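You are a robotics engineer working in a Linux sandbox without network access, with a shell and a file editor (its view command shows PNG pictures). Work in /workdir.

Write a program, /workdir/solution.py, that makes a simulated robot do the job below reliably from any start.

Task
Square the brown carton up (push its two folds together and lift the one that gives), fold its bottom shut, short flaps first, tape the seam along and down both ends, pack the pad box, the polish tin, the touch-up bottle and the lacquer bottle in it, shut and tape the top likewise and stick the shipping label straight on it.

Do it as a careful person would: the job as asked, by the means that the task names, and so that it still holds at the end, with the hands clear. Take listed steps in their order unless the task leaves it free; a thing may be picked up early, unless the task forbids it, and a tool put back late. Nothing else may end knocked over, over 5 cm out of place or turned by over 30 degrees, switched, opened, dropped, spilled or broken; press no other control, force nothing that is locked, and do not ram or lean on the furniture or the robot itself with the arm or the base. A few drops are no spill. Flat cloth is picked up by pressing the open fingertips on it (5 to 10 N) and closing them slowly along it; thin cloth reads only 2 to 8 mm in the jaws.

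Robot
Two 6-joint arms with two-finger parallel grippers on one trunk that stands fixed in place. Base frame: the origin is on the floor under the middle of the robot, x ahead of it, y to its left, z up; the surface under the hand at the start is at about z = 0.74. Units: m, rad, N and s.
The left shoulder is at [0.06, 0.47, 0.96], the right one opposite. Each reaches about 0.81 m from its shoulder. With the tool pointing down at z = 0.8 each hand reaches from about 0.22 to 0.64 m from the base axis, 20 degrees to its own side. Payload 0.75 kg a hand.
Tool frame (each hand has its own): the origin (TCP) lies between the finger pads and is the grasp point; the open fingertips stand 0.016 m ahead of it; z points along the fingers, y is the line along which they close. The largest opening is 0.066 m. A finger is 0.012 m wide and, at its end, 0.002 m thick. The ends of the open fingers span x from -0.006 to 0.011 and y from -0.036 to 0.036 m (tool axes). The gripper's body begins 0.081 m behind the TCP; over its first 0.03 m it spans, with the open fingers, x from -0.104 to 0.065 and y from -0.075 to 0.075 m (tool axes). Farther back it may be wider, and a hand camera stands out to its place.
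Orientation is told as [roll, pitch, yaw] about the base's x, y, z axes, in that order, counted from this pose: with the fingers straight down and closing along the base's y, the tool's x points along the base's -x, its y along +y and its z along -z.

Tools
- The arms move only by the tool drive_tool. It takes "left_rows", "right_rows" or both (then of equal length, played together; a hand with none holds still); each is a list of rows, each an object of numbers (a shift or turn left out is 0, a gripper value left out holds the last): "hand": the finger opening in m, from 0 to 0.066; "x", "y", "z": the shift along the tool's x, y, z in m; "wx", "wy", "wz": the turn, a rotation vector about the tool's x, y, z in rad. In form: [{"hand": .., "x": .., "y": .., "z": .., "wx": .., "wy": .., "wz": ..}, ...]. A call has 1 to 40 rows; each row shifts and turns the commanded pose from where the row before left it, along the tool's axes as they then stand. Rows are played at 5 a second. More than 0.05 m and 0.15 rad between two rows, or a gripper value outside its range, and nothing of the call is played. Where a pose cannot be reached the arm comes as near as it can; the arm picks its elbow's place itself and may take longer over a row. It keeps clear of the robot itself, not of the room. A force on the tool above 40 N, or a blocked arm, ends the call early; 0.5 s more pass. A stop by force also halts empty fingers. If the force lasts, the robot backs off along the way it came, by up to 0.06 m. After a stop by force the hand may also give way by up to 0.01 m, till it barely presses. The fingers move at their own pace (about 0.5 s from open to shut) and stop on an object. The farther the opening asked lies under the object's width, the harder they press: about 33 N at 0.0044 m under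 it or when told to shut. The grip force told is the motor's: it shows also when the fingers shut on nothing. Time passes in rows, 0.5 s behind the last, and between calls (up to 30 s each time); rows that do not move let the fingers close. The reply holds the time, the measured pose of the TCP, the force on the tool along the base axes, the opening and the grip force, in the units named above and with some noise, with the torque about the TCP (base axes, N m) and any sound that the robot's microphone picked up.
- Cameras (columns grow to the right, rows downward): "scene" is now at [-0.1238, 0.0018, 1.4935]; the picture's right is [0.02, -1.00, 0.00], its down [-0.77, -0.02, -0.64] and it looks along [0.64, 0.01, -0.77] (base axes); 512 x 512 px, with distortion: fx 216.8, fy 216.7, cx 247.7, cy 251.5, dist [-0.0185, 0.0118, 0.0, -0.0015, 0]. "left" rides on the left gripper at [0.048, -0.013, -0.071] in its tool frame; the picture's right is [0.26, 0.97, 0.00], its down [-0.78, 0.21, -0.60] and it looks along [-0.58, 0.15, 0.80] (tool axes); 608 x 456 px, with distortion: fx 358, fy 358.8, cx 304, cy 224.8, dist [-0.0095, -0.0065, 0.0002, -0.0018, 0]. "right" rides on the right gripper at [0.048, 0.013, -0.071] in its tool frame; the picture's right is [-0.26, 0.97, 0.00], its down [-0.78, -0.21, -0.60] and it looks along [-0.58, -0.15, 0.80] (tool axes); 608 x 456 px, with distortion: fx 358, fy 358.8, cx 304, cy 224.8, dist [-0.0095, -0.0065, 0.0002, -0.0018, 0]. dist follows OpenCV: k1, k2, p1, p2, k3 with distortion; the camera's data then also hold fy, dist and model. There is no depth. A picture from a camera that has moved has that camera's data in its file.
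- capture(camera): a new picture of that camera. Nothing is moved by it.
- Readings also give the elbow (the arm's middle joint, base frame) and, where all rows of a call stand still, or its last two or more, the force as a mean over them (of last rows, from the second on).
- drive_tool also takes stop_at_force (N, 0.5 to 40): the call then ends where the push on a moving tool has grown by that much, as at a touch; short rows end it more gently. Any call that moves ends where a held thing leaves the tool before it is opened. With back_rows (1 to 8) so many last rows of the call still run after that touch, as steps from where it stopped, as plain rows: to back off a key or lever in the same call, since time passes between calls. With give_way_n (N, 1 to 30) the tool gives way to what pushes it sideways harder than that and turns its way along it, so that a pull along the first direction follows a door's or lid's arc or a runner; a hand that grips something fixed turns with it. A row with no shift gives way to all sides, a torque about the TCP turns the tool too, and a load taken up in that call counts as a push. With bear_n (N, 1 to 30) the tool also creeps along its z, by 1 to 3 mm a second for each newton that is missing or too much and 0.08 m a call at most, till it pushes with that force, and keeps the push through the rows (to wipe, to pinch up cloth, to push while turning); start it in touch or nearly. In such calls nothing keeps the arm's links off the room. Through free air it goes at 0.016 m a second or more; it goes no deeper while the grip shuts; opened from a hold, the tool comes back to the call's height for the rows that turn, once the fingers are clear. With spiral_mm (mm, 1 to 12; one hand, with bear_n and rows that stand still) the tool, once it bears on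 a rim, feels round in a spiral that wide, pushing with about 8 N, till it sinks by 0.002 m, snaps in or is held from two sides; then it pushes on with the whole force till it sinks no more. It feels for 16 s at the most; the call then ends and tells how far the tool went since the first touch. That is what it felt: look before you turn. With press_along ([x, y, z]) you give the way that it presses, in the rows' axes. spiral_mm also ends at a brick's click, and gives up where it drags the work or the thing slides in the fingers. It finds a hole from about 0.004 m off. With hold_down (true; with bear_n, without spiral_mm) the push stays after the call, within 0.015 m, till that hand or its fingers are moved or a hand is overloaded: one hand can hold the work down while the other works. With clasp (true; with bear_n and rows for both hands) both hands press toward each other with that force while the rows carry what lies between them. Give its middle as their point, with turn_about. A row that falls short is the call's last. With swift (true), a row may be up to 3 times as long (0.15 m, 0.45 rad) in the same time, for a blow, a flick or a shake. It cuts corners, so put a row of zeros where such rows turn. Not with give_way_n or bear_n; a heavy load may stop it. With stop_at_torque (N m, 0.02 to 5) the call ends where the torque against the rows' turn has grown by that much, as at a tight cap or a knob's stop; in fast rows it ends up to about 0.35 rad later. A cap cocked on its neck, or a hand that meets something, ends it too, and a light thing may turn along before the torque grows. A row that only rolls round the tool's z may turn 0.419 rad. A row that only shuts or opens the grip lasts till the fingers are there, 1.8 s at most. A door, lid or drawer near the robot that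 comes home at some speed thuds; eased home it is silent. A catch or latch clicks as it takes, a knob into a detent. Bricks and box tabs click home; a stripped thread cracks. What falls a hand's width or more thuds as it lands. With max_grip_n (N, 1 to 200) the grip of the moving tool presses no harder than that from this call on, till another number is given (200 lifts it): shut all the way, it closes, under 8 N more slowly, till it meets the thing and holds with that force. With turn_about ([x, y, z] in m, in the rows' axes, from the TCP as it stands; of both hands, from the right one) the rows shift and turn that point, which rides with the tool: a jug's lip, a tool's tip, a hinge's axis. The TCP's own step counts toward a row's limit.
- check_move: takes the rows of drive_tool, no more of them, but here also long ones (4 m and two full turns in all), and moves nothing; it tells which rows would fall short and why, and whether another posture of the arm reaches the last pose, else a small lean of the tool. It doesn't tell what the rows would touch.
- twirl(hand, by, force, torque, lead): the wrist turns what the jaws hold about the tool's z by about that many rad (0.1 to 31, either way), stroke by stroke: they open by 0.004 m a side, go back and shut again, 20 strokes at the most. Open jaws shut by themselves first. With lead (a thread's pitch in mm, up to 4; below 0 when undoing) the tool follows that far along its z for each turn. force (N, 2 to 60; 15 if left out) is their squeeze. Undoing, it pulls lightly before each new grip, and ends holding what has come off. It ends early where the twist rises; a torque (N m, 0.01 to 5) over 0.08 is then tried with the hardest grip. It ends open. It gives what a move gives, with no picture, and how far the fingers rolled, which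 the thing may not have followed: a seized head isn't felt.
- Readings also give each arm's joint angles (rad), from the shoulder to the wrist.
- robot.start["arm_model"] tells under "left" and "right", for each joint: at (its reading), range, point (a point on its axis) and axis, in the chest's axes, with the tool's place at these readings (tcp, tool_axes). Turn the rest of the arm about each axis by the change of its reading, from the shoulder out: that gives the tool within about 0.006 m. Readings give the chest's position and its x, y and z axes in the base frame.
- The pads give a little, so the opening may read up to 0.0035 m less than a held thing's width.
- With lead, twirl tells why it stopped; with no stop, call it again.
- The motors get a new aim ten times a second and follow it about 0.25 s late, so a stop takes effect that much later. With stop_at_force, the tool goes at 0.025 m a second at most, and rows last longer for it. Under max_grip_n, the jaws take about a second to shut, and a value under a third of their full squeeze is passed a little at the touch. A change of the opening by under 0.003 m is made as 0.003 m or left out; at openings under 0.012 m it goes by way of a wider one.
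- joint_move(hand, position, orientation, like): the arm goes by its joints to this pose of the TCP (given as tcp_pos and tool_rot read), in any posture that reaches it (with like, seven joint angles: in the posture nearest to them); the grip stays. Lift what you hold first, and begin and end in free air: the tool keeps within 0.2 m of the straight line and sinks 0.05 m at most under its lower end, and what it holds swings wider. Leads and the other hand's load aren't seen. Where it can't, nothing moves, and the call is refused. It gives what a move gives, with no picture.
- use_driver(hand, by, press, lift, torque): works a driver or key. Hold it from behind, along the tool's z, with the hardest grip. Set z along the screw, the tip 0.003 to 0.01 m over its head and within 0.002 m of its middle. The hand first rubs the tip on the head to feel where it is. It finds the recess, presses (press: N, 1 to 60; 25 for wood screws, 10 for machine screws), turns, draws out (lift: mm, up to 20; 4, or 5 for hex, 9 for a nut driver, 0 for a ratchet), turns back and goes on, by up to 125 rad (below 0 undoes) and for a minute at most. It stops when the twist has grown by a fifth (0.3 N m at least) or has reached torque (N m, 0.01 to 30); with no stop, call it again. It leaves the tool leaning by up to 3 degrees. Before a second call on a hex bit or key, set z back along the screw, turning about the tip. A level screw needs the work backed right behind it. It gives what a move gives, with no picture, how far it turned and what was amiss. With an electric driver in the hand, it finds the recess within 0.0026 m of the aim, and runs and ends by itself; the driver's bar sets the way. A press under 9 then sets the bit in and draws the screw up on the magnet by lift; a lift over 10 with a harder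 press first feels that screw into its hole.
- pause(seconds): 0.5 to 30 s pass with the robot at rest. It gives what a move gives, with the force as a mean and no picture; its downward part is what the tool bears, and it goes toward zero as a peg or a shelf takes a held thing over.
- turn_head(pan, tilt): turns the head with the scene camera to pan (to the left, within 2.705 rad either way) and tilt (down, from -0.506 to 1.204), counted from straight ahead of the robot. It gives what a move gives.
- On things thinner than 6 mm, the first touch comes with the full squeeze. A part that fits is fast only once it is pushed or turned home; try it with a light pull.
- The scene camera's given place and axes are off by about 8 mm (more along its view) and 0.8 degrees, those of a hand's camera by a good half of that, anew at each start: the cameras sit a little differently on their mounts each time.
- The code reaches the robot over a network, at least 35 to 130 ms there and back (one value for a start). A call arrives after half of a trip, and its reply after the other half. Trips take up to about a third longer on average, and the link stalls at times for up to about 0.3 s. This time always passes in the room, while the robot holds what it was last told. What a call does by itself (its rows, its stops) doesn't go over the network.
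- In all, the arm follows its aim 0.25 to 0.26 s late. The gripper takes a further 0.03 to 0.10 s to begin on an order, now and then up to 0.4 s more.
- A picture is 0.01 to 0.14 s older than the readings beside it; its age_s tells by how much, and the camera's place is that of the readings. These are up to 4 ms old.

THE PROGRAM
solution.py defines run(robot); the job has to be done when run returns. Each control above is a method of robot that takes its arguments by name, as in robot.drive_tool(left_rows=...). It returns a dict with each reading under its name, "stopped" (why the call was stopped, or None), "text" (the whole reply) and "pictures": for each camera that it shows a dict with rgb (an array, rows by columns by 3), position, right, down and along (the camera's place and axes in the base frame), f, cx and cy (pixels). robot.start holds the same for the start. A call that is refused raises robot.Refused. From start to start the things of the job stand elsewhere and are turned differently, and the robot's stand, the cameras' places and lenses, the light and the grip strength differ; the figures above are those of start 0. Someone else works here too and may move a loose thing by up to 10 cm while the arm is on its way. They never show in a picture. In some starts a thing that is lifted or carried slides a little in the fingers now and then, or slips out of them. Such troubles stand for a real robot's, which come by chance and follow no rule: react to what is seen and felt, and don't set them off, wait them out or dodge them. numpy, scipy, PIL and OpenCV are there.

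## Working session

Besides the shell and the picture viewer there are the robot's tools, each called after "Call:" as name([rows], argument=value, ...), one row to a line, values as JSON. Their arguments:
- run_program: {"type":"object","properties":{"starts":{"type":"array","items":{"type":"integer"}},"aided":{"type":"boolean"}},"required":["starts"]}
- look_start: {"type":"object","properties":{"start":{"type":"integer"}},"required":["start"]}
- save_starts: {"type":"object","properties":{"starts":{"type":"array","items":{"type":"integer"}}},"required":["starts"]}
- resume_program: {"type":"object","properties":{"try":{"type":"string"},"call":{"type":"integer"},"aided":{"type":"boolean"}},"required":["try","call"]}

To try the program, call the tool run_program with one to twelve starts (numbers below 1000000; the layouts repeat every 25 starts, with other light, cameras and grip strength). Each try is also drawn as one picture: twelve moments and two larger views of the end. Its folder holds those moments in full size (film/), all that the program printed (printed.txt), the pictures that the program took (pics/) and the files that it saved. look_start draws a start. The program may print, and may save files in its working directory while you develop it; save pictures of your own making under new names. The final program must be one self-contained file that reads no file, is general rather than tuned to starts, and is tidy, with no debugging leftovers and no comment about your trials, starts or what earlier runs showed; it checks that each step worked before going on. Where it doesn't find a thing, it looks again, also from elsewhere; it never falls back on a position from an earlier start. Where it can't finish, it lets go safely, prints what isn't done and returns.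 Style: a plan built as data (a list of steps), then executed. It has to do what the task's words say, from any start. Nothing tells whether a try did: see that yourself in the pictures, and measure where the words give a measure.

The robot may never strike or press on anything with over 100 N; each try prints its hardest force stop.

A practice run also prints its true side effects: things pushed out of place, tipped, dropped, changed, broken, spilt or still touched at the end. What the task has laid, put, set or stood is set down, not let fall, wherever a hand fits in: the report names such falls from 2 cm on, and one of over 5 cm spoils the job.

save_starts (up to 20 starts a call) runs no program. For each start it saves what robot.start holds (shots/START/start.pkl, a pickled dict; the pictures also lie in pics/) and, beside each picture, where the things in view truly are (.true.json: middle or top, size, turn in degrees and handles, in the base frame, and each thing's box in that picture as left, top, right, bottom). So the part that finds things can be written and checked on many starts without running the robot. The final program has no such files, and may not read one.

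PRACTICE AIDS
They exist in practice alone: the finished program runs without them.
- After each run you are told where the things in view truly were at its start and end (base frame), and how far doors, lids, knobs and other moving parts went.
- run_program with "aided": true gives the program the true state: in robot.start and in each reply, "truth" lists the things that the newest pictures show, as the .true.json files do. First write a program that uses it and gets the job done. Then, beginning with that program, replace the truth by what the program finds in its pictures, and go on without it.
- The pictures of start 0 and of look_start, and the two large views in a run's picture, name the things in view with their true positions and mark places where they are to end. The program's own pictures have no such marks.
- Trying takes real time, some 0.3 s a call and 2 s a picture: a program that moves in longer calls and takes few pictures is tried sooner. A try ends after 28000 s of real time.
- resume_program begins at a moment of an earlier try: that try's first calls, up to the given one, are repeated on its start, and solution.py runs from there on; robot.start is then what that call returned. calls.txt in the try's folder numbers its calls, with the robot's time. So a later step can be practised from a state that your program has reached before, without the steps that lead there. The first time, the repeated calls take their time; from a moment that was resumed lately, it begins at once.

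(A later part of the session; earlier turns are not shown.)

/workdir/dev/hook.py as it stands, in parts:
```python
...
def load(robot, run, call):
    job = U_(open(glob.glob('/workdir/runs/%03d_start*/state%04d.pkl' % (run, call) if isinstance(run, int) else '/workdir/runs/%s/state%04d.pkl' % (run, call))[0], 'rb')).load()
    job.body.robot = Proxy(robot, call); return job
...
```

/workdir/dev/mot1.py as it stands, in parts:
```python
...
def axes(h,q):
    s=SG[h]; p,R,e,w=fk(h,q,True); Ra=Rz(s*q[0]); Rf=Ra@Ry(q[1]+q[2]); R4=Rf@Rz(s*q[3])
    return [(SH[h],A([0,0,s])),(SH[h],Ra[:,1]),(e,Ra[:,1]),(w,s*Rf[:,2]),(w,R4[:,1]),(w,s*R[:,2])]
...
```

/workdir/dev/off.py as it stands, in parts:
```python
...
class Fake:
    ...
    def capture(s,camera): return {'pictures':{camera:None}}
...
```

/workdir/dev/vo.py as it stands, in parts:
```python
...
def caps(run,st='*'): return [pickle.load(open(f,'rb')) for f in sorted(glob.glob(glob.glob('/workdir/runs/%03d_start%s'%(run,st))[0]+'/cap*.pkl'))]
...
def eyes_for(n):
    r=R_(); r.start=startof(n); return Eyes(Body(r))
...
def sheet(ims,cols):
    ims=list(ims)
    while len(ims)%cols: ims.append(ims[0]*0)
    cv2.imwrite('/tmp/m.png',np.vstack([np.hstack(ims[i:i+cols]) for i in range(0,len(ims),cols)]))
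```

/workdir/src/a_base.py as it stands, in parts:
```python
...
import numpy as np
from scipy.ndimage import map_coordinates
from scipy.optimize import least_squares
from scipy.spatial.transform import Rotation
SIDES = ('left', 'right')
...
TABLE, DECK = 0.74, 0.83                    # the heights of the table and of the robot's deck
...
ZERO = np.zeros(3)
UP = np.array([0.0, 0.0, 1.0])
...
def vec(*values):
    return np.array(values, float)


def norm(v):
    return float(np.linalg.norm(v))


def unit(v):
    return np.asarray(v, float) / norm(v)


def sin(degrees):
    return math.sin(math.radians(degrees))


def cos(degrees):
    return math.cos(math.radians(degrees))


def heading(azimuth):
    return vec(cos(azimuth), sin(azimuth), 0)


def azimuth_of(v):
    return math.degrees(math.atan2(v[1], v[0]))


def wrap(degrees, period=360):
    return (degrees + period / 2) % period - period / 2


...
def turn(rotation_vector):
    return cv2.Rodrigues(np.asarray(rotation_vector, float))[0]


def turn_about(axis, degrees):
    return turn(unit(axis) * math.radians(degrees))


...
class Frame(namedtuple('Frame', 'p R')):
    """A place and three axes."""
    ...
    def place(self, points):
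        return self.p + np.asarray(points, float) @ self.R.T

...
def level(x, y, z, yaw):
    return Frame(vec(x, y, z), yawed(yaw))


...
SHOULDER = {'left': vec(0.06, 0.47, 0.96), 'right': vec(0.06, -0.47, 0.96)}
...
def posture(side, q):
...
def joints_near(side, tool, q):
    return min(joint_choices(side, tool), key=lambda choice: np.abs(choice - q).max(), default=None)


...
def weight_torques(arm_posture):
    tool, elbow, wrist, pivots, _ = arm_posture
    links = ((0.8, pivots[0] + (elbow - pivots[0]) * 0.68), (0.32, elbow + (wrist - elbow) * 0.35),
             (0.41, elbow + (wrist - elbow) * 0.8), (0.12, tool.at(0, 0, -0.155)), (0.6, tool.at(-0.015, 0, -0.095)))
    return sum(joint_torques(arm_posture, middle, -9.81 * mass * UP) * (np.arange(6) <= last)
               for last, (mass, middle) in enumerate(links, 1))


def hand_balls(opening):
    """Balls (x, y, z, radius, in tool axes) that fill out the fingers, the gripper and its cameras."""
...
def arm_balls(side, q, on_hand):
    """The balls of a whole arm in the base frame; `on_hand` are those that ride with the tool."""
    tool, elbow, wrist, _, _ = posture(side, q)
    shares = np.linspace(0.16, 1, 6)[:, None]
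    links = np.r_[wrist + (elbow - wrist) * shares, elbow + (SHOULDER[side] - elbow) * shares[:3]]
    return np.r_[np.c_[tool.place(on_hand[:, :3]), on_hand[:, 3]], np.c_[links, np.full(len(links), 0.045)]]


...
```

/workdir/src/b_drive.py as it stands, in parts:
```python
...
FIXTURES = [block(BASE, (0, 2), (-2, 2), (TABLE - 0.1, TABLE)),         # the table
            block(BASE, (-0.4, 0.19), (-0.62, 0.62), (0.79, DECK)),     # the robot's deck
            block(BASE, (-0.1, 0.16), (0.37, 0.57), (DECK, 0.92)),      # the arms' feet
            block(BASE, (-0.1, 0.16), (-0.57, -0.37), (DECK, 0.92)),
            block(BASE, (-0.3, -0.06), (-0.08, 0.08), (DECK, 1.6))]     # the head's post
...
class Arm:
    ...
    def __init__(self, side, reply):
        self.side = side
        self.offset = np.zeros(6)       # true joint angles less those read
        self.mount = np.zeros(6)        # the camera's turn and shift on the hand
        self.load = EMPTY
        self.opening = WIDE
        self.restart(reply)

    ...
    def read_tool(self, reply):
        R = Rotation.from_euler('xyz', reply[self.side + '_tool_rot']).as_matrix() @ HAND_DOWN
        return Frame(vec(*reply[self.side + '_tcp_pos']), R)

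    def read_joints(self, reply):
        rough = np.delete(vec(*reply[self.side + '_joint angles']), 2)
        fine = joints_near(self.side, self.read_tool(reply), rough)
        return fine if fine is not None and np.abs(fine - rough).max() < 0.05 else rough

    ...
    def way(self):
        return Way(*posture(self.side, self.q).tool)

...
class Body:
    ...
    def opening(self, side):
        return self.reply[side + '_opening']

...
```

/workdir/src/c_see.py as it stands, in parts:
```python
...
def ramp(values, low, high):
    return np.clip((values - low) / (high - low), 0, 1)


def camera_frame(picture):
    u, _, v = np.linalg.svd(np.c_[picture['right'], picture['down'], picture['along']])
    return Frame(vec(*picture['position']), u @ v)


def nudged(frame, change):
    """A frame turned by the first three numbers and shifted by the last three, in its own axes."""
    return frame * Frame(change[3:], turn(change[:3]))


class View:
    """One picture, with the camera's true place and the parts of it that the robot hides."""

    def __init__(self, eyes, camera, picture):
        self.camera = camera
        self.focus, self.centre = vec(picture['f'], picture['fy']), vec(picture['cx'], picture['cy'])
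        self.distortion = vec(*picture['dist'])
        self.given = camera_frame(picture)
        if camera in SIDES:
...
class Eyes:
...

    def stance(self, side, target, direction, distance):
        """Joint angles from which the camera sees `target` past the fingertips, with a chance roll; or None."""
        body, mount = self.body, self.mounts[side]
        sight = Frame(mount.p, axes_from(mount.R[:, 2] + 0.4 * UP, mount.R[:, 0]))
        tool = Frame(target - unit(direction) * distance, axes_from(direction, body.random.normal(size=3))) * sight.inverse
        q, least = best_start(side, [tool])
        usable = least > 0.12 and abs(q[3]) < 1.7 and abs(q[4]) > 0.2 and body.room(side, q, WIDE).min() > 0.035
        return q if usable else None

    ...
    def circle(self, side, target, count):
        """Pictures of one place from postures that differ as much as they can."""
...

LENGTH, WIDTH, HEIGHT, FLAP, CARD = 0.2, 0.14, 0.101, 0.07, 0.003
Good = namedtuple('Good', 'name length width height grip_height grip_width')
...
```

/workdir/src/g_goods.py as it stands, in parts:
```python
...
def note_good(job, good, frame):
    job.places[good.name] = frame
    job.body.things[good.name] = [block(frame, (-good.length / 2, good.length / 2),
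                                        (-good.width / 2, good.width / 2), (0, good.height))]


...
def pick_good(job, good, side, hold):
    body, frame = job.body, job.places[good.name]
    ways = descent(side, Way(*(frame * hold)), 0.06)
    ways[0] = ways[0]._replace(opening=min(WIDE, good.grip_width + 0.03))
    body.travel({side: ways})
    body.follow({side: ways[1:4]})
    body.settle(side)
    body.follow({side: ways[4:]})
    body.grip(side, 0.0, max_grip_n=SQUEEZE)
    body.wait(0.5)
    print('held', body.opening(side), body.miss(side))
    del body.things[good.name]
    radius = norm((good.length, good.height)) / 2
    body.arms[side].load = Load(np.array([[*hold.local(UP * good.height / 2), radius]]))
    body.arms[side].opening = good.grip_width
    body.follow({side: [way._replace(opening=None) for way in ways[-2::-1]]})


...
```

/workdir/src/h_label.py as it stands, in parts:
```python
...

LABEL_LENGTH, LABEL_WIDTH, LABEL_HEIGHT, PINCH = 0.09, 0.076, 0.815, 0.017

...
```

```bash
cd /workdir && python - <<'EOF'
import re
s=open('src/c_see.py').read()
head=s[:s.index('class View:')]
eyes=s[s.index('    def stance(self'):s.index('LENGTH, WIDTH')]
view='''HUES = {'card': (33, 7, 0.33), 'amber': (30, 10, 0.55), 'red': (359, 12, 0.55), 'yellow': (46, 6, 0.62),
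        'teal': (196, 10, 0.42)}                    # hue, its tolerance, saturation


class View:
    """One picture, with the camera's true place and the parts of it that the robot hides."""

    def __init__(self, eyes, camera, picture):
        body = eyes.body
        self.camera = camera
        self.focus, self.centre = vec(picture['f'], picture['fy']), vec(picture['cx'], picture['cy'])
        self.distortion = vec(*picture['dist'])
        self.given = camera_frame(picture)
        self.joints = {side: arm.read_joints(body.reply) for side, arm in body.arms.items()}
        self.openings = {side: body.opening(side) for side in SIDES}
        if camera in SIDES:
            self.mount = eyes.mounts[camera]
            self.joints[camera] = joints_near(camera, self.given * self.mount.inverse, self.joints[camera])
        self.read_colours(picture['rgb'])
        self.align(eyes.errors)

    def frame_with(self, errors):
        """The camera's place, given its mount's six errors and, on a hand, the six joints'."""
        if self.camera not in SIDES:
            return nudged(self.given, errors)
        return nudged(posture(self.camera, self.joints[self.camera] + errors[6:]).tool * self.mount, errors[:6])

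    def align(self, errors):
        self.frame = self.frame_with(errors[self.camera])
        self.maps = {}
        columns, rows = np.meshgrid(*(np.arange(1.5, count, 4) for count in self.size))
        pixels = np.c_[columns.ravel(), rows.ravel()]
        deck = FIXTURES[1]
        hidden = (np.abs(deck.frame.local(self.on_level(pixels, DECK))) <= deck.half + 0.002)[:, :2].all(1)
        rays = self.rays(pixels)
        for side in SIDES:
            on_hand = hand_balls(self.openings[side])
            balls = arm_balls(side, self.joints[side] + errors[side][6:], on_hand)
            if side == self.camera:
                balls = np.delete(balls, slice(8, len(on_hand)), axis=0)
            middles = self.frame.local(balls[:, :3])
            touch = np.sqrt(np.maximum((middles ** 2).sum(1) - (1.1 * balls[:, 3]) ** 2, 1e-6))
            hidden |= (rays @ middles.T > touch).any(1)
        self.hidden = cv2.resize(hidden.reshape(rows.shape).astype(np.uint8), self.size) > 0

    def project(self, points, frame=None):
        local = (frame or self.frame).local(points)
        flat = np.clip(local[..., :2] / np.maximum(local[..., 2:], 1e-3), -30, 30)
        x, y = flat[..., 0], flat[..., 1]
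        k1, k2, p1, p2, _ = self.distortion
        r = np.minimum(x * x + y * y, 2.5)
        gain = 1 + k1 * r + k2 * r * r
        return np.stack([x * gain + 2 * p1 * x * y + p2 * (r + 2 * x * x),
                         y * gain + 2 * p2 * x * y + p1 * (r + 2 * y * y)], -1) * self.focus + self.centre

    def rays(self, pixels):
        """Unit vectors in the camera's axes."""
        lens = np.c_[np.r_[np.diag(self.focus), [(0, 0)]], np.r_[self.centre, 1]]
        flat = cv2.undistortPoints(np.reshape(pixels, (-1, 1, 2)).astype(float), lens, self.distortion)[:, 0]
        rays = np.c_[flat, np.ones(len(flat))]
        return rays / np.linalg.norm(rays, axis=1, keepdims=True)

    def on_level(self, pixels, z):
        rays = self.rays(pixels) @ self.frame.R.T
        return self.frame.p + rays * (z - self.frame.p[2]) / np.minimum(rays[:, 2:], -1e-3)

    def scale(self, point):
        """Pixels to a metre at a point."""
        return self.focus[0] / max(self.frame.local(point)[2], 0.1)

    def read_colours(self, rgb):
        """Takes out the colour cast, going by the many grey things in view."""
        rgb = cv2.GaussianBlur(rgb.astype(np.float32), (0, 0), 0.6)
        some = rgb[::4, ::4].reshape(-1, 3)
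        grey = some[(some.min(1) > 0.76 * some.max(1)) & (some.min(1) > 25) & (some.max(1) < 245)]
        rgb /= np.median(grey / grey.mean(1, keepdims=True), axis=0).astype(np.float32)
        self.hue, saturation, self.value = cv2.split(cv2.cvtColor(rgb, cv2.COLOR_RGB2HSV))
        self.saturation = saturation * self.value / (self.value + 10)
        self.size = self.hue.shape[::-1]

    def likeness(self, colour):
        """For each pixel, how like that colour it is; not a number where the robot is in the way."""
        if colour not in self.maps:
            if colour in HUES:
                hue, tolerance, saturation = HUES[colour]
                like = ramp(self.saturation, 0.15 * saturation, saturation)
                like *= ramp(-np.abs(wrap(self.hue - hue)), -2 * tolerance, -tolerance)
            elif colour == 'dark':
                like = -np.log(self.value + 15)
            else:
                like = 1.5 * np.log(self.value * (1 - self.saturation) + 60)
                if colour == 'paper':
                    like = cv2.morphologyEx(like, cv2.MORPH_CLOSE, np.ones((5, 5) if self.camera in SIDES else (3, 3)))
            self.maps[colour] = np.where(self.hidden, np.nan, like).astype(np.float32)
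        return self.maps[colour]

    def sample(self, colours, pixels):
        """Each row of `pixels` read in the likeness of its own colour."""
        values = np.empty(pixels.shape[:2], np.float32)
        for colour in set(colours):
            rows = colours == colour
            values[rows] = cv2.remap(self.likeness(colour), pixels[rows].astype(np.float32), None, cv2.INTER_LINEAR,
                                     borderValue=math.nan)
        return values


# A shape is a list of convex parts, of which the later ones cover the earlier.
Part = namedtuple('Part', 'colour corners')
Fit = namedtuple('Fit', 'values support seen doubt')


def cuboid(colour, xs, ys, zs):
    return Part(colour, np.array(list(itertools.product(xs, ys, zs)), float))


def drum(colour, rings, x=0.0, y=0.0):
    """An upright round part, by the heights and radii of its rings."""
    return Part(colour, np.array([(x + r * cos(a), y + r * sin(a), z) for z, r in rings for a in range(0, 360, 15)]))


def placed(frame, shape):
    return [Part(part.colour, frame.place(part.corners)) for part in shape]


def corners_of(shape):
    return np.concatenate([part.corners for part in shape])


class Outline:
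    """Points on the edges that a shape shows to a camera, each of them between two of its corners."""

    def __init__(self, view, shape, frame, spacing):
        corners = corners_of(shape)
        pixels, depths = view.project(corners, frame), frame.local(corners)[:, 2]
        hulls, samples, start = [], [np.zeros((0, 6))], 0
        for number, part in enumerate(shape):
            own = np.arange(start, start := start + len(part.corners))
            first = own[cv2.convexHull(pixels[own].astype(np.float32), returnPoints=False)[:, 0]]
            second = np.roll(first, -1)
            runs = pixels[second] - pixels[first]
            lengths = np.linalg.norm(runs, axis=1) + 1e-6
            if depths[own].min() > 0.015:
                normals, ends = runs[:, ::-1] * (1, -1) / lengths[:, None], np.cumsum(lengths)
                marks = np.arange(spacing / 2, ends[-1], spacing)
                edge = np.searchsorted(ends, marks)
                samples.append(np.c_[first[edge], second[edge], 1 - (ends[edge] - marks) / lengths[edge],
                                     normals[edge], np.full(len(edge), number)])
                hulls.append((number, normals, (normals * pixels[first]).sum(1)))
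        samples = np.concatenate(samples)
        self.ends, self.shares = samples[:, :2].astype(int), samples[:, 2:3]
        self.normals, owners = samples[:, 3:5], samples[:, 5].astype(int)
        self.colours = np.array([part.colour for part in shape])[owners]
        outside = view.project(self.points(corners), frame) + self.normals
        shown = (np.abs(outside - view.centre) < view.size).all(1)
        for number, normals, reaches in hulls:
            covers = (owners < number) | ((owners > number) & (self.colours == shape[number].colour))
            shown &= ~(covers & (outside @ normals.T < reaches).all(1))
        self.keep(shown)

    def keep(self, chosen):
        self.ends, self.shares = self.ends[chosen], self.shares[chosen]
        self.normals, self.colours = self.normals[chosen], self.colours[chosen]

    def points(self, corners):
        return corners[self.ends[:, 0]] * (1 - self.shares) + corners[self.ends[:, 1]] * self.shares

    def match(self, view, pixels, radius):
        """Seeks the picture's edge across each point, keeps the points that have one and returns how many were in sight."""
        steps = np.arange(-math.ceil(radius) - 3, math.ceil(radius) + 3.1, 0.5)
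        profiles = view.sample(self.colours, pixels[:, None] + steps[:, None] * self.normals[:, None])
        taps = np.arange(-2.5, 2.6, 0.5)
        taps *= np.exp(-taps ** 2 / 2)
        falls = np.lib.stride_tricks.sliding_window_view(profiles, len(taps), axis=1) @ (-2 * taps / np.abs(taps).sum())
        steps, middle = steps[5:-5], falls[:, 1:-1]
        in_sight = np.isfinite(falls[:, len(steps) // 2])
        peaks = (middle >= falls[:, :-2]) & (middle > falls[:, 2:]) & (middle > 0.12)
        merits = np.where(peaks, np.minimum(middle, 0.6) * (1 - 0.5 * np.abs(steps[1:-1]) / (radius + 1)), 0)
        best, rows = merits.argmax(1) + 1, np.arange(len(falls))
        before, at, after = (falls[rows, best + i] for i in (-1, 0, 1))
        found = in_sight & (merits.max(1, initial=0) > 0)
        offsets = steps[best] + 0.25 * (after - before) / np.maximum(2 * at - before - after, 1e-6)
        self.targets = ((pixels * self.normals).sum(1) + offsets)[found]
        self.keep(found)
        return in_sight.sum()

    def errors(self, view, corners, frame):
        return (view.project(self.points(corners), frame) * self.normals).sum(1) - self.targets


def fit(views, model, guess, spread, radii):
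    """The numbers for which `model`, giving a shape and the cameras' places, agrees best with the views.

    They are taken to lie about `spread` from `guess`; edges are sought within each of the `radii` in turn.
    """
    guess, spread = vec(*guess), vec(*spread)
    values = guess
    for radius in radii:
        shape, frames = model(values)
        corners, matches, seen = corners_of(shape), [], 0
        for number, (view, frame) in enumerate(zip(views, frames)):
            outline = Outline(view, shape, frame, 5 if view.camera in SIDES else 2.5)
            reach = max(radius * view.scale(corners.mean(0)), 2)
            seen += outline.match(view, view.project(outline.points(corners), frame), reach)
            matches.append((number, outline, max(reach / 5, 0.7)))

        def misfit(trial):
            trial_shape, trial_frames = model(trial)
            trial_corners = corners_of(trial_shape)
            errors = np.concatenate([outline.errors(views[number], trial_corners, trial_frames[number]) / tolerance
                                     for number, outline, tolerance in matches])
            return np.r_[np.sign(errors) * np.sqrt(np.log1p(errors ** 2)), 2 * (trial - guess) / spread]

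        result = least_squares(misfit, values, x_scale=spread, max_nfev=6, ftol=1e-3)
        values = result.x
    agreeing = (np.abs(result.fun[:-len(guess)]) < 1.3).sum()
    return Fit(values, agreeing / max(seen, 1), seen, 2 * np.sqrt(np.diag(np.linalg.inv(result.jac.T @ result.jac))))


def seek(views, shape, around, radius, step, turns=(0,)):
    """The place near `around`, turned by one of `turns`, where a shape's outline stands out best; with its score."""
    marks = np.arange(-(radius // step), radius // step + 1) * step
    shifts = np.array([(x, y, 0) for x in marks for y in marks])
    size = np.ptp(corners_of(shape), axis=0).max()
    best = -math.inf, around
    for angle in turns:
        frame = around * level(0, 0, 0, angle)
        parts, total, count = placed(frame, shape), 0, 1
        for view in views:
            scale = view.scale(frame.p)
            outline = Outline(view, parts, view.frame, max(size * scale / 20, 1.5))
            pixels = view.project(outline.points(corners_of(parts))[:, None] + shifts)
            across = outline.normals[:, None] * max(0.8 * step * scale, 1.2)
            contrast = view.sample(outline.colours, pixels - across) - view.sample(outline.colours, pixels + across)
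            total += np.nansum(np.clip(contrast, -0.5, 0.7), axis=0)
            count += (np.isfinite(contrast).sum(0) + len(contrast)) / 2
        scores = total / count
        if scores.max() > best[0]:
            best = scores.max(), Frame(frame.p + shifts[scores.argmax()], frame.R)
    return best


def blobs(view, colour, size, z):
    """Where, on a level, the view shows patches of this colour and size; the plainest first."""
    like = view.likeness(colour)
    like = np.where(np.isnan(like), np.nanmedian(like), like)
    width = 0.3 * size * view.scale(view.on_level(view.centre, z)[0])
    patches = cv2.GaussianBlur(like, (0, 0), width) - cv2.GaussianBlur(like, (0, 0), 2.5 * width)
    rows, columns = np.nonzero((patches == cv2.dilate(patches, np.ones((5, 5)))) & (patches > 0.02))
    order = np.argsort(-patches[rows, columns])
    return view.on_level(np.c_[columns, rows][order], z) if len(order) else np.zeros((0, 3))


class Eyes:
    """The three cameras, and where to hold the hands so that theirs see a thing."""

    def __init__(self, body):
        self.body = body
        self.errors = {'scene': np.zeros(6), 'left': np.zeros(12), 'right': np.zeros(12)}
        self.mounts = {side: arm.read_tool(body.reply).inverse * camera_frame(body.reply['pictures'][side])
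                       for side, arm in body.arms.items()}

    def snap(self, camera):
        return View(self, camera, self.body.robot.capture(camera=camera)['pictures'][camera])

    def calibrate(self, views, shape, frame):
        """Finds the errors of the joints and the cameras' mounts from views of a known shape near `frame`."""
        def errors_in(values):
            return {'scene': values[3:9], 'left': values[9:21], 'right': values[21:]}

        def model(values):
            errors = errors_in(values)
            return (placed(frame * level(*values[:2], 0, values[2]), shape),
                    [view.frame_with(errors[view.camera]) for view in views])

        values = np.r_[ZERO, self.errors['scene'], self.errors['left'], self.errors['right']]
        on_hand = [0.008] * 3 + [0.005] * 3 + [0.015, 0.008, 0.015, 0.04, 0.04, 0.04]
        spread = [0.015, 0.015, 3] + [0.012] * 3 + [0.008] * 3 + on_hand * 2
        for radii in ((0.045, 0.03, 0.015, 0.007), (0.007, 0.003, 0.002)):
            result = fit(views, model, values * 0, spread, radii, start=values)
            values = result.values
            for view in views:
                view.align(errors_in(values))
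        self.errors = errors_in(values)
        for side, arm in self.body.arms.items():
            arm.q, arm.offset = arm.q - arm.offset + self.errors[side][6:], self.errors[side][6:]
        return frame * level(*values[:2], 0, values[2]), result

'''
view=view.replace("def fit(views, model, guess, spread, radii):","def fit(views, model, guess, spread, radii, start=None):").replace("    values = guess\n","    values = guess if start is None else start\n")
open('src/c_see.py','w').write(head+view+eyes)
s=open('src/b_drive.py').read().replace("        self.mount = np.zeros(6)        # the camera's turn and shift on the hand\n","")
open('src/b_drive.py','w').write(s)
s=open('src/a_base.py').read().replace("from scipy.ndimage import map_coordinates\n","")
open('src/a_base.py','w').write(s)
open('src/c_things.py','w').write('''# ---------------------------------------------------------------- what the things look like

LENGTH, WIDTH, HEIGHT, FLAP, CARD = 0.2, 0.14, 0.101, 0.07, 0.003
LABEL_LENGTH, LABEL_WIDTH, LABEL_HEIGHT = 0.09, 0.076, 0.815


def carton_shape(opened, upper=(0, 0, 0, 0), lower=0):
    """The carton about the middle of its upper rim, with x along its long walls.

    Its corners stand at the angle `opened`. The upper flaps, from the one at +x round to the one at -y, are folded in
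    by the angles `upper`, and all lower flaps by `lower`.
    """
    long_wall, end_wall = vec(LENGTH, 0, 0), heading(opened) * WIDTH
    corners = [(x * long_wall + y * end_wall) / 2 for x, y in ((1, -1), (1, 1), (-1, 1), (-1, -1), (1, -1))]
    shape = []
    for first, second, angle, drop in zip(corners, corners[1:], upper, (CARD, 0, CARD, 0)):
        along, width = unit(second - first), norm(second - first)
        wall = Frame(first, np.c_[along, np.cross(UP, along), UP])
        shape += placed(wall, [cuboid('card', (-CARD, width + CARD), (-CARD, 0), (drop - HEIGHT, -drop))])
        for z, tilt, reach in ((-drop, -angle, FLAP), (drop - HEIGHT, lower, -FLAP)):
            hinge = wall * Frame(UP * z, turn_about((1, 0, 0), tilt))
            shape += placed(hinge, [cuboid('card', (CARD, width - CARD), (-CARD, 0), (0, reach))])
    return shape


def lying_shape(opened):
    """The carton on its side, about the middle of the wall that it lies on; y points to the left fold."""
    middle = vec(0, -WIDTH / 2 * cos(opened), CARD + WIDTH / 2 * sin(opened))
    return placed(Frame(middle - vec(HEIGHT / 2, 0, 0), np.array([[0, 0, -1], [-1, 0, 0], [0, 1, 0]])), carton_shape(opened))


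def bottle_shape(colour):
    return [drum('dark', ((0.007, 0.015), (0.03, 0.015))),
            drum(colour, ((0.03, 0.015), (0.051, 0.015), (0.057, 0.011))),
            drum('dark', ((0.058, 0.0115), (0.074, 0.0115)))]


FLAT_SHAPE = lying_shape(2) + [cuboid('dark', (way * 0.056, way * 0.114), (-0.043, -0.037), (0.011,)) for way in (-1, 1)]
GUN_SHAPE = [cuboid('red', (-0.295, -0.162), (0.0216, 0.0416), (-0.015, 0.015)),
             drum('amber', ((-0.024, 0.053), (0.024, 0.053)), -0.1047, 0.0597),
             drum('red', ((0.024, 0.037),), -0.1047, 0.0597)]
LABEL_SHAPE = [cuboid('paper', (-LABEL_LENGTH / 2, LABEL_LENGTH / 2), (-LABEL_WIDTH / 2, LABEL_WIDTH / 2), (0,))]

Good = namedtuple('Good', 'name length width height grip_height colour shape')
GOODS = (Good('pad box', 0.07, 0.042, 0.028, 0.019, 'yellow', [cuboid('yellow', (-0.035, 0.035), (-0.021, 0.021), (0, 0.028))]),
         Good('polish tin', 0.052, 0.052, 0.026, 0.017, 'teal', [drum('teal', ((0, 0.026), (0.026, 0.026)))]),
         Good('touch-up bottle', 0.03, 0.03, 0.074, 0.054, 'red', bottle_shape('red')),
         Good('lacquer bottle', 0.03, 0.03, 0.074, 0.054, 'white', bottle_shape('white')))


''')
s=open('src/g_goods.py').read().replace('good.grip_width','good.width'); open('src/g_goods.py','w').write(s)
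s=open('src/h_label.py').read().replace('LABEL_LENGTH, LABEL_WIDTH, LABEL_HEIGHT, PINCH = 0.09, 0.076, 0.815, 0.017','PINCH = 0.017'); open('src/h_label.py','w').write(s)
EOF
cat >> dev/vo.py <<'EOF'
def true_flat(vs):
    t={}
    for v in vs: t.update(v.truth)
    a,c=(vec(*t[k]['centre']) for k in ('c_back_bottom_flap','c_back_top_flap')); yaw=azimuth_of(c-a)
    y2=t['c_inside']['yaw']+90; yaw=y2+np.clip(wrap(yaw-y2),-.5,.5)
    ps=[vec(*t[k]['centre'])+heading(yaw+90)*d for k,d in (('c_back_wall',.1399),('c_left_wall',-.030),('c',0),('c_back_top_flap',.1399),('c_back_bottom_flap',.1399)) if k in t]
    p=np.mean(ps,0); return level(p[0],p[1],TABLE,yaw)
def outl(v,shape,r=2):
    o=Outline(v,shape,v.frame,4); c=corners_of(shape); u=v.project(o.points(c)); vis=np.isfinite(v.sample(o.colours,u[:,None])[:,0]); o.match(v,u,r); m=v.project(o.points(c)); return [(u[vis],(0,0,255)),(m-o.normals*o.errors(v,c,v.frame)[:,None],(0,255,0))]
def whole(v,draw,sc=.5):
    im=np.ascontiguousarray(v.rgb[:,:,::-1]).copy(); im[v.hidden]=im[v.hidden]//2+np.array([60,0,0],np.uint8)
    for pts,col in draw:
        for q in pts: cv2.circle(im,tuple(int(x) for x in np.round(q*8)),12,col,-1,cv2.LINE_AA,3)
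    if v.camera=='scene': im=cv2.resize(im[130:358,96:400],(608,456))
    return cv2.resize(im,None,fx=sc,fy=sc,interpolation=cv2.INTER_AREA)
EOF
cat > /tmp/a.py <<'EOF'
exec(open('/workdir/dev/vo.py').read())
for run,st in ((69,0),(69,3),(8,1),(8,2)):
    e=eyes_for(st); C=caps(run,st); C=C[:26] if run==69 else C; vs=[view(e,d) for d in C]; T=true_flat(vs); t0=time.time()
    if run==8: vs=vs[::2]+[v for v in vs if v.camera=='scene'][:1]
    sc=[v for v in vs if v.camera=='scene'][0]
    b=[p for p in blobs(sc,'card',.25,.75) if .15<p[0]<.7 and abs(p[1])<.6][:3]
    s,f=max((seek([sc],FLAT_SHAPE,level(p[0],p[1]+.07,TABLE,0),.1,.01,range(-45,46,5)) for p in b),key=lambda o:o[0])
    print(st,'seek %.2f'%s,np.round((f.p-T.p)*1e3),round(f.yaw-T.yaw,1),'t%.1f'%(time.time()-t0))
    f,r=e.calibrate(vs,FLAT_SHAPE,f)
    print(' cal',np.round((f.p-T.p)*1e3,1),round(f.yaw-T.yaw,2),'sup %.2f'%r.support,r.seen,'t%.1f'%(time.time()-t0))
    for k,x in e.errors.items(): print('  ',k,np.round(np.degrees(x[:3]),1),np.round(x[3:6]*1e3),np.round(np.degrees(x[6:]),1))
    print('   doubt',np.round(r.doubt[:3]*(1e3,1e3,1),2),np.round(np.degrees(r.doubt[15:21]),2),np.round(np.degrees(r.doubt[27:]),2))
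    pickle.dump(e.errors,open('/tmp/err%d.pkl'%st,'wb'))
    if st==0: sheet([whole(v,outl(v,placed(f,FLAT_SHAPE)),.75) for v in vs[:26:3]+vs[20:23]],4)
EOF
python /tmp/a.py
```

```text
0 seek 0.47 [24. 23.  0.] -1.0 t0.2
 cal [-2.2  3.4  0. ] 0.65 sup 0.76 5125 t3.6
   scene [-0.9  0.6 -0.6] [6. 6. 2.] []
   left [ 0.5 -0.   0.1] [-2.  1.  2.] [-0.2  0.5 -0.3 -1.1  2.3 -1.8]
   right [ 0.  -0.1 -0.3] [5. 0. 6.] [-0.5  0.1  0.1  2.3 -0.6 -2.5]
   doubt [0.24 0.13 0.07] [0.03 0.03 0.02 0.01 0.01 0.45] [0.02 0.03 0.03 0.01 0.02 0.45]
3 seek 0.52 [38. -4.  0.] -3.7 t0.3
 cal [ 1.7 -3.3  0. ] -0.72 sup 0.78 6062 t3.8
   scene [-1.5  0.3 -0.1] [-8.  3.  9.] []
   left [0.1 0.3 0.3] [ 3. -0. -3.] [-0.3 -0.1  0.3  1.6 -1.1 -1.3]
   right [-0.1  0.4  0.4] [-0.  1. -3.] [-0.2  0.2 -0.3  0.1  0.2  1.9]
   doubt [0.21 0.17 0.07] [0.03 0.03 0.03 0.01 0.02 0.45] [0.01 0.02 0.03 0.01 0.01 0.45]
1 seek 0.47 [-18. -23.   0.] 0.0 t0.2
 cal [-1.3 -0.7  0. ] -0.29 sup 0.80 5948 t3.2
   scene [ 0.6 -0.8 -0.1] [-5. -4. -8.] []
   left [-0.   0.3  0.4] [-2. -3.  8.] [ 0.  -0.1  0.5  0.3 -1.  -3.6]
   right [-0.7  0.4  0.2] [-0. -0. -4.] [ 1.1  0.3 -0.3 -2.9 -0.1 -1.2]
   doubt [0.31 0.25 0.08] [0.05 0.03 0.03 0.01 0.02 0.45] [0.02 0.04 0.04 0.02 0.03 0.45]
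2 seek 0.51 [14. 11.  0.] -0.7 t0.2
 cal [ 0.7 -2.   0. ] -0.3 sup 0.78 6020 t3.1
   scene [-0.6  0.5  0.6] [ 7.  2. -0.] []
   left [-0.  -0.3 -0.3] [-2.  6.  4.] [-0.4  0.2 -0.1  1.9 -0.6  1. ]
   right [0.5 0.1 0.1] [-6.  1. 10.] [-2.  -0.1 -0.2  3.7  2.   0.1]
   doubt [0.32 0.25 0.08] [0.04 0.04 0.04 0.02 0.02 0.45] [0.03 0.04 0.04 0.02 0.02 0.45]
```

View /tmp/m.png

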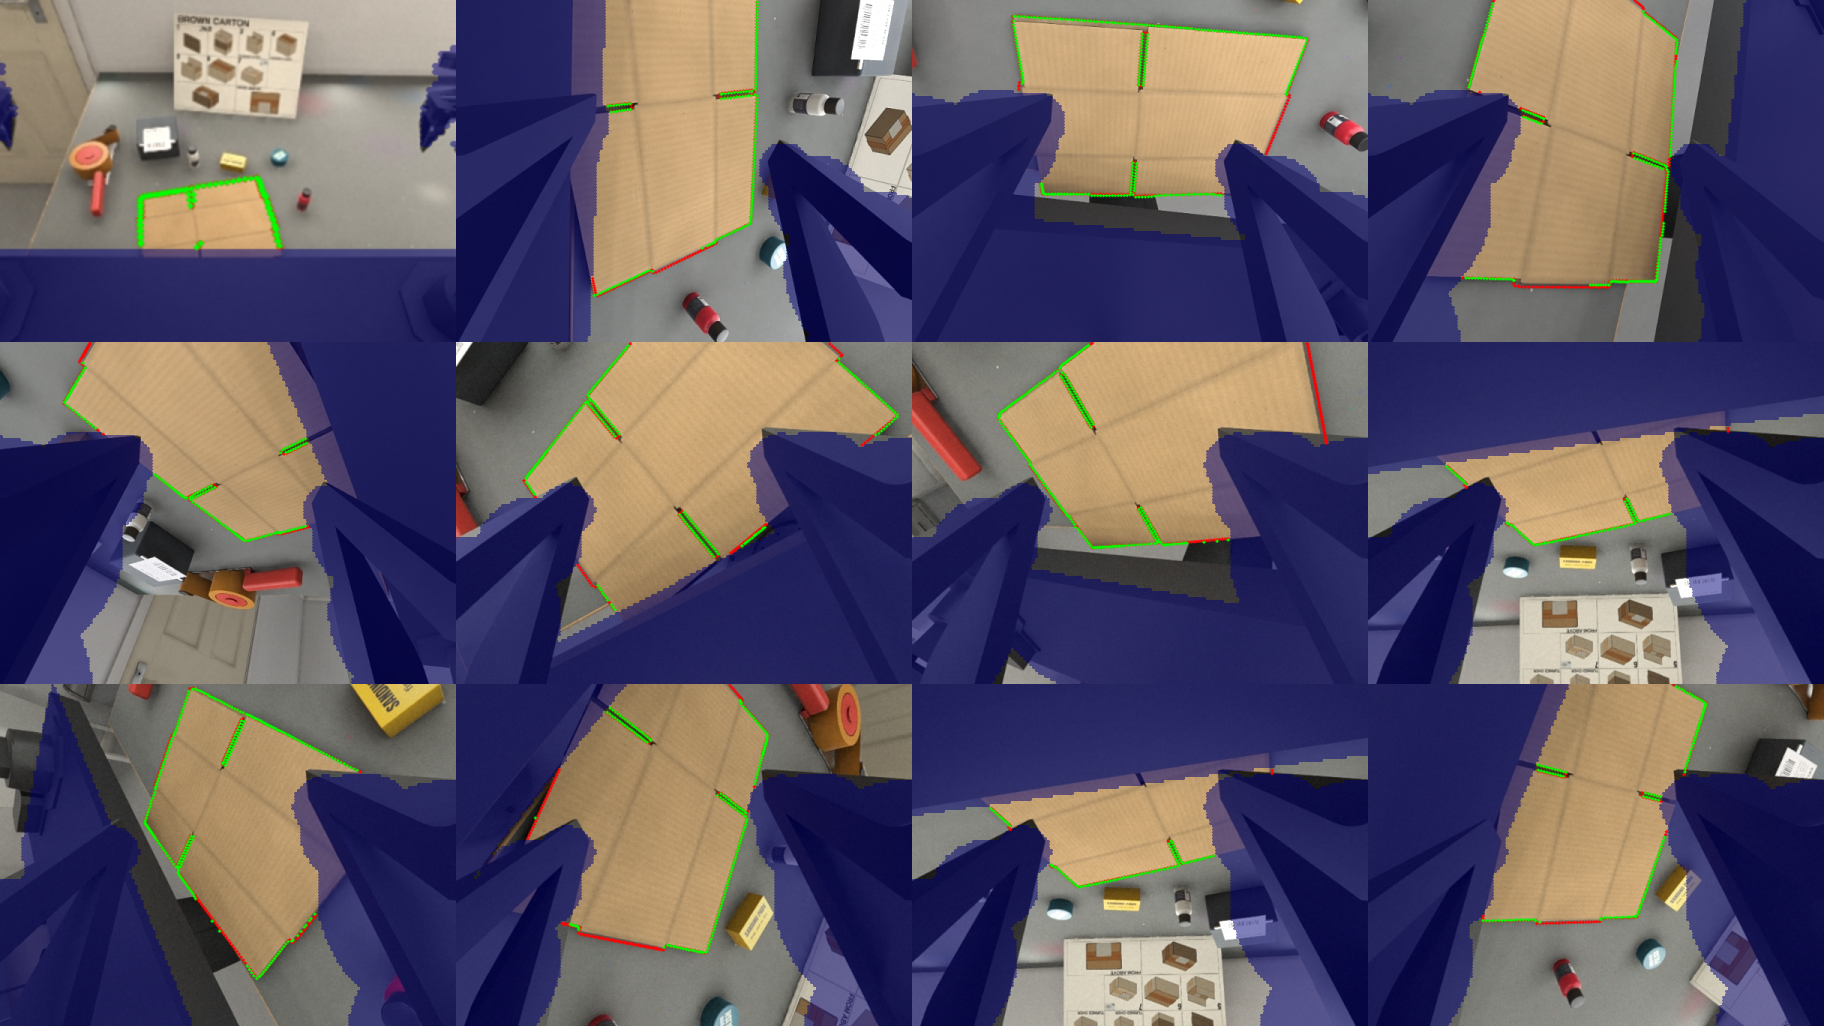

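```bash
cd /workdir && cat > /tmp/a.py <<'EOF'
exec(open('/workdir/dev/vo.py').read())
def shape2(over,inset,flap,hh,drop0,sw,sy,opened=2):
    long_wall, end_wall = vec(LENGTH, 0, 0), heading(opened) * WIDTH
    corners = [(x * long_wall + y * end_wall) / 2 for x, y in ((1, -1), (1, 1), (-1, 1), (-1, -1), (1, -1))]
    shape = []
    for first, second, drop in zip(corners, corners[1:], (drop0, 0, drop0, 0)):
        along, width = unit(second - first), norm(second - first)
        wall = Frame(first, np.c_[along, np.cross(UP, along), UP])
        shape += placed(wall, [cuboid('card', (-over, width + over), (-CARD, 0), (drop - HEIGHT, -drop))])
        for z, reach in ((-drop, flap), (drop - HEIGHT, -flap)):
            shape += placed(wall * Frame(UP * z, np.eye(3)), [cuboid('card', (inset, width - inset), (-CARD, 0), (0, reach))])
    middle = vec(0, -WIDTH / 2 * cos(opened), CARD + WIDTH / 2 * sin(opened))
    return placed(Frame(middle - vec(HEIGHT / 2, 0, 0), np.array([[0, 0, -1], [-1, 0, 0], [0, 1, 0]])), shape)+[cuboid('dark', (way * 0.056, way * 0.114), (sy-sw,sy+sw), (hh,)) for way in (-1, 1)]
for run,st in ((69,0),(69,3),(8,1),(8,2)):
    e=eyes_for(st); e.errors=pickle.load(open('/tmp/err%d.pkl'%st,'rb')); C=caps(run,st); C=C[:26] if run==69 else C; vs=[view(e,d) for d in C]; T=true_flat(vs)
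    vs=[v for v in vs if v.camera!='scene']
    if run==8: vs=vs[::2]
    for v in vs: v.g=weight_torques(posture(v.camera,v.joints[v.camera]))
    on=[0.008] * 3 + [0.005] * 3 + [0.015, 0.008, 0.015, 0.04, 0.04, 0.04]
    for mode in range(4):
        g=np.r_[ZERO,np.zeros(24),.002,.003,.07,.011,.003,.003,-.04,np.zeros(20)]; sp=np.r_[.015,.015,3,on,on,[.004]*7,[.003,.003,.02,.02,.02] if mode&1 else [1e-7]*5,[.01]*5 if mode&2 else [1e-7]*5,[1e-7]*10][:44]; g=g[:44]
        def model(x):
            fr=[]
            for v in vs:
                er=(x[3:15] if v.camera=='left' else x[15:27]).copy(); er[7:]+=x[34:39]*v.g[1:]+x[39:44]*np.tanh(v.g[1:]/.03); fr.append(v.frame_with(er))
            return placed(T*level(*x[:2],0,x[2]),shape2(*x[27:34])),fr
        s=g.copy(); s[3:27]=np.r_[e.errors['left'],e.errors['right']]
        r=fit(vs,model,g,sp,(.008,.005,.003,.002),start=s); x=r.values
        print(st,mode,'sup %.3f'%r.support,np.round(x[:3]*(1e3,1e3,1),1),'shape',np.round(x[27:34]*1e3,1),'flex',np.round(np.degrees(x[34:39]),2),'play',np.round(np.degrees(x[39:44]),2),'q1',np.round(np.degrees(x[[9,21]]),2))
EOF
python /tmp/a.py
```

```text
0 0 sup 0.923 [-2.1  4.3  0.6] shape [  1.6   2.3  71.4  11.1   2.8   2.7 -40.2] flex [-0.  0.  0.  0.  0.] play [ 0. -0.  0.  0.  0.] q1 [-0.2  -0.47]
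0 1 sup 0.931 [-1.5  4.2  0.5] shape [  1.5   2.4  71.2  11.1   2.8   2.7 -40.2] flex [-0.02  0.14  0.09 -0.19 -0.1 ] play [ 0. -0.  0.  0. -0.] q1 [-0.24 -0.52]
0 2 sup 0.924 [-2.1  4.4  0.5] shape [  1.6   2.2  71.3  11.1   2.8   2.7 -40.2] flex [-0.  0. -0.  0.  0.] play [ 0.16 -0.03  0.03  0.01  0.02] q1 [-0.19 -0.47]
0 3 sup 0.930 [-1.4  4.2  0.5] shape [  1.5   2.3  71.2  11.1   2.8   2.7 -40.2] flex [-0.02  0.14  0.02 -0.19  0.41] play [ 0.26 -0.24  0.02  0.   -0.02] q1 [-0.25 -0.53]
3 0 sup 0.950 [ 1.8 -2.6 -0.3] shape [  1.    2.6  71.7  11.5   3.4   2.7 -40. ] flex [-0.  0.  0.  0.  0.] play [ 0. -0.  0.  0.  0.] q1 [-0.44 -0.15]
3 1 sup 0.953 [ 2.  -2.6 -0.3] shape [  0.8   2.8  71.6  11.4   3.5   2.7 -40. ] flex [-0.01  0.02  0.12  0.05  0.61] play [-0. -0. -0.  0.  0.] q1 [-0.46 -0.16]
3 2 sup 0.954 [ 2.  -2.7 -0.3] shape [  1.    2.6  71.7  11.5   3.4   2.7 -40. ] flex [-0. -0.  0. -0. -0.] play [-0.03 -0.01  0.01  0.02  0.06] q1 [-0.47 -0.17]
3 3 sup 0.954 [ 2.2 -2.6 -0.4] shape [  0.8   2.8  71.5  11.4   3.4   2.7 -40. ] flex [-0.01  0.03  0.19 -0.1  -0.34] play [-0.03 -0.04 -0.02  0.04  0.06] q1 [-0.47 -0.18]
1 0 sup 0.943 [-2.2 -0.2 -0.1] shape [  0.9   2.6  71.6  11.2   3.5   2.8 -40. ] flex [-0. -0. -0. -0.  0.] play [ 0.  0. -0. -0.  0.] q1 [0.1  1.17]
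1 1 sup 0.945 [-1.4 -0.  -0.1] shape [  0.9   2.6  71.7  11.4   3.4   2.8 -40.1] flex [-0.02 -0.13 -0.24 -0.12  1.19] play [ 0.  0. -0. -0.  0.] q1 [0.05 1.11]
1 2 sup 0.945 [-2.3 -0.2 -0.1] shape [  0.9   2.6  71.6  11.3   3.5   2.8 -40. ] flex [-0. -0. -0. -0.  0.] play [ 0.1   0.04 -0.03 -0.02  0.05] q1 [0.12 1.18]
1 3 sup 0.945 [-1.3 -0.1 -0.1] shape [  0.9   2.6  71.7  11.4   3.4   2.8 -40.1] flex [-0.02 -0.13 -0.28  0.03  0.71] play [ 0.36  0.13  0.   -0.02  0.03] q1 [0.04 1.09]
2 0 sup 0.936 [ 2.6 -0.9 -0.7] shape [  1.4   2.1  71.9  11.7   3.1   2.5 -40.1] flex [ 0. -0.  0. -0.  0.] play [ 0. -0.  0. -0.  0.] q1 [-0.39 -2.03]
2 1 sup 0.941 [ 2.2 -0.9 -0.6] shape [  1.3   2.2  71.8  11.8   3.1   2.5 -40.1] flex [-0.    0.13 -0.03 -0.31  1.1 ] play [ 0. -0.  0.  0.  0.] q1 [-0.37 -1.98]
2 2 sup 0.937 [ 2.5 -0.8 -0.7] shape [  1.3   2.2  71.8  11.7   3.1   2.6 -40.1] flex [ 0.  0. -0. -0. -0.] play [-0.01 -0.09  0.03 -0.01  0.03] q1 [-0.38 -2.01]
2 3 sup 0.941 [ 2.5 -0.7 -0.7] shape [  1.3   2.2  71.8  11.8   3.1   2.5 -40.1] flex [-0.01  0.13 -0.16 -0.31  0.03] play [ 0.13 -0.32  0.04 -0.    0.05] q1 [-0.4  -1.99]
```

```bash
cd /workdir && python - <<'EOF'
s=open('src/c_things.py').read()
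s=s.replace("(-CARD, width + CARD), (-CARD, 0), (drop - HEIGHT, -drop)","(-0.001, width + 0.001), (-CARD, 0), (drop - HEIGHT, -drop)").replace("((-drop, -angle, FLAP), (drop - HEIGHT, lower, -FLAP))","((-drop, -angle, 0.0715), (drop - HEIGHT, lower, -0.0715))").replace("(CARD, width - CARD), (-CARD, 0), (0, reach)","(0.0025, width - 0.0025), (-CARD, 0), (0, reach)").replace("(-0.043, -0.037), (0.011,)","(-0.0427, -0.0373), (0.0113,)")
open('src/c_things.py','w').write(s)
EOF
cat > /tmp/a.py <<'EOF'
exec(open('/workdir/dev/vo.py').read())
for run,st in ((69,0),(69,3),(8,1),(8,2)):
    e=eyes_for(st); e.errors=pickle.load(open('/tmp/err%d.pkl'%st,'rb')); C=caps(run,st); C=C[:26] if run==69 else C; vs=[view(e,d) for d in C]; T=true_flat(vs)
    vs=[v for v in vs if v.camera!='scene']
    if run==8: vs=vs[::2]
    on=[0.008] * 3 + [0.005] * 3 + [0.015, 0.008, 0.015, 0.04, 0.04, 0.04]
    for mode in range(4):
        z=[1e-7]*3
        sp=np.r_[[.015,.015,3] if mode==0 else z,on,on,np.r_[[.01,.01,1e-7] if mode==3 else z,[.01]*3 if mode>=2 else z].tolist()*2]; g=sp*0
        def model(x):
            fr=[]
            for v in vs:
                l=v.camera=='left'; f=v.frame_with(x[3:15] if l else x[15:27]); S=Frame(SHOULDER[v.camera],np.eye(3)); fr.append(nudged(S,x[27:33] if l else x[33:39])*S.inverse*f)
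            return placed(T*level(*x[:2],0,x[2]),FLAT_SHAPE),fr
        s=g.copy(); s[3:27]=np.r_[e.errors['left'],e.errors['right']]
        r=fit(vs,model,g,sp,(.012,.008,.005,.003,.002,.002),start=s); x=r.values
        print(st,mode,'sup %.3f'%r.support,np.round(x[:3]*(1e3,1e3,1),1),'L',np.round(np.degrees(x[27:29]),2),np.round(x[30:33]*1e3,1),'R',np.round(np.degrees(x[33:35]),2),np.round(x[36:39]*1e3,1),'qL',np.round(np.degrees(x[9:14]),1),'qR',np.round(np.degrees(x[21:26]),1))
EOF
python /tmp/a.py
```

```text
0 0 sup 0.914 [-2.4  4.3  0.7] L [0. 0.] [-0.  0. -0.] R [-0. -0.] [ 0. -0.  0.] qL [-0.2  0.5 -0.3 -1.   2.4] qR [-0.5  0.   0.1  2.4 -0.6]
0 1 sup 0.757 [0. 0. 0.] L [-0. -0.] [ 0. -0. -0.] R [-0. -0.] [-0. -0.  0.] qL [-0.2  0.  -0.4 -1.1  2.1] qR [-0.9  0.1  0.2  2.4 -0.5]
0 2 sup 0.924 [-0.  0.  0.] L [0. 0.] [ 8.7 -0.  -1.3] R [-0. -0.] [-0.6 -2.4  0.9] qL [ 0.6  0.2 -0.2 -1.   2.4] qR [-0.8  0.2  0.   2.4 -0.6]
0 3 sup 0.919 [-0.  0.  0.] L [0.17 0.41] [ 8.8 -0.9 -0. ] R [-0.03 -0.29] [ 0.3 -3.2  0.1] qL [ 0.4 -0.2 -0.1 -1.   2.4] qR [-0.6  0.3  0.   2.4 -0.6]
3 0 sup 0.955 [ 1.7 -2.6 -0.4] L [0. 0.] [ 0.  0. -0.] R [0. 0.] [-0. -0. -0.] qL [-0.4 -0.   0.2  1.6 -1.1] qR [-0.2  0.1 -0.3  0.1  0.2]
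3 1 sup 0.915 [ 0. -0. -0.] L [0. 0.] [-0.  0.  0.] R [0. 0.] [ 0.  0. -0.] qL [-0.5  0.2  0.3  1.6 -1. ] qR [ 0.1  0.  -0.3  0.1  0.2]
3 2 sup 0.955 [-0.  0. -0.] L [0. 0.] [-2.1  2.1 -0.1] R [0. 0.] [ 4.3 -2.3 -2.2] qL [-0.5 -0.1  0.2  1.6 -1.1] qR [ 0.5 -0.2 -0.2  0.1  0.2]
3 3 sup 0.957 [ 0. -0. -0.] L [0.15 0.14] [-1.9  1.8  0.6] R [0.16 0.42] [ 0.2  0.3 -2. ] qL [-0.5 -0.3  0.3  1.6 -1.1] qR [-0.  -0.3 -0.2  0.1  0.2]
1 0 sup 0.947 [-2.2  0.1 -0.2] L [ 0. -0.] [ 0. -0.  0.] R [ 0. -0.] [-0.  0. -0.] qL [ 0.1 -0.2  0.6  0.2 -1. ] qR [ 1.2  0.2 -0.3 -2.9 -0.1]
1 1 sup 0.948 [-0.  0. -0.] L [ 0. -0.] [ 0. -0.  0.] R [ 0. -0.] [ 0.  0. -0.] qL [-0.1 -0.3  0.6  0.2 -1.1] qR [ 1.   0.2 -0.3 -2.9 -0.2]
1 2 sup 0.950 [ 0.  0. -0.] L [ 0. -0.] [-0.1 -2.4  0.6] R [0. 0.] [-0.7  1.8 -2.4] qL [-0.3 -0.1  0.6  0.2 -1. ] qR [ 0.9 -0.1 -0.2 -3.  -0.1]
1 3 sup 0.959 [ 0. -0. -0.] L [-0.06 -0.48] [-0.8 -1.2 -0.5] R [0.25 0.06] [-1.1  1.9 -2.9] qL [-0.1  0.3  0.5  0.2 -1.1] qR [ 0.8  0.2 -0.2 -3.  -0.1]
2 0 sup 0.930 [ 2.4 -1.2 -0.6] L [-0.  0.] [-0.  0.  0.] R [0. 0.] [ 0. -0. -0.] qL [-0.4  0.  -0.   1.9 -0.7] qR [-2.   0.1 -0.4  3.8  2. ]
2 1 sup 0.927 [ 0. -0. -0.] L [0. 0.] [-0.  0.  0.] R [ 0. -0.] [ 0.  0. -0.] qL [-0.4  0.2  0.1  1.9 -0.6] qR [-1.8  0.1 -0.5  3.8  2. ]
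2 2 sup 0.936 [-0.  0. -0.] L [-0.  0.] [-3.7  0.1  0.4] R [0. 0.] [ 5.7 -3.  -1.6] qL [-0.7  0.1 -0.   1.9 -0.7] qR [-1.2 -0.2 -0.3  3.8  2. ]
2 3 sup 0.942 [-0.  0. -0.] L [0.07 0.12] [-3.7 -0.2  1.1] R [ 0.49 -0.09] [ 5.6 -3.2 -2.5] qL [-0.7 -0.  -0.   1.9 -0.7] qR [-1.2  0.3 -0.4  3.7  2. ]
```

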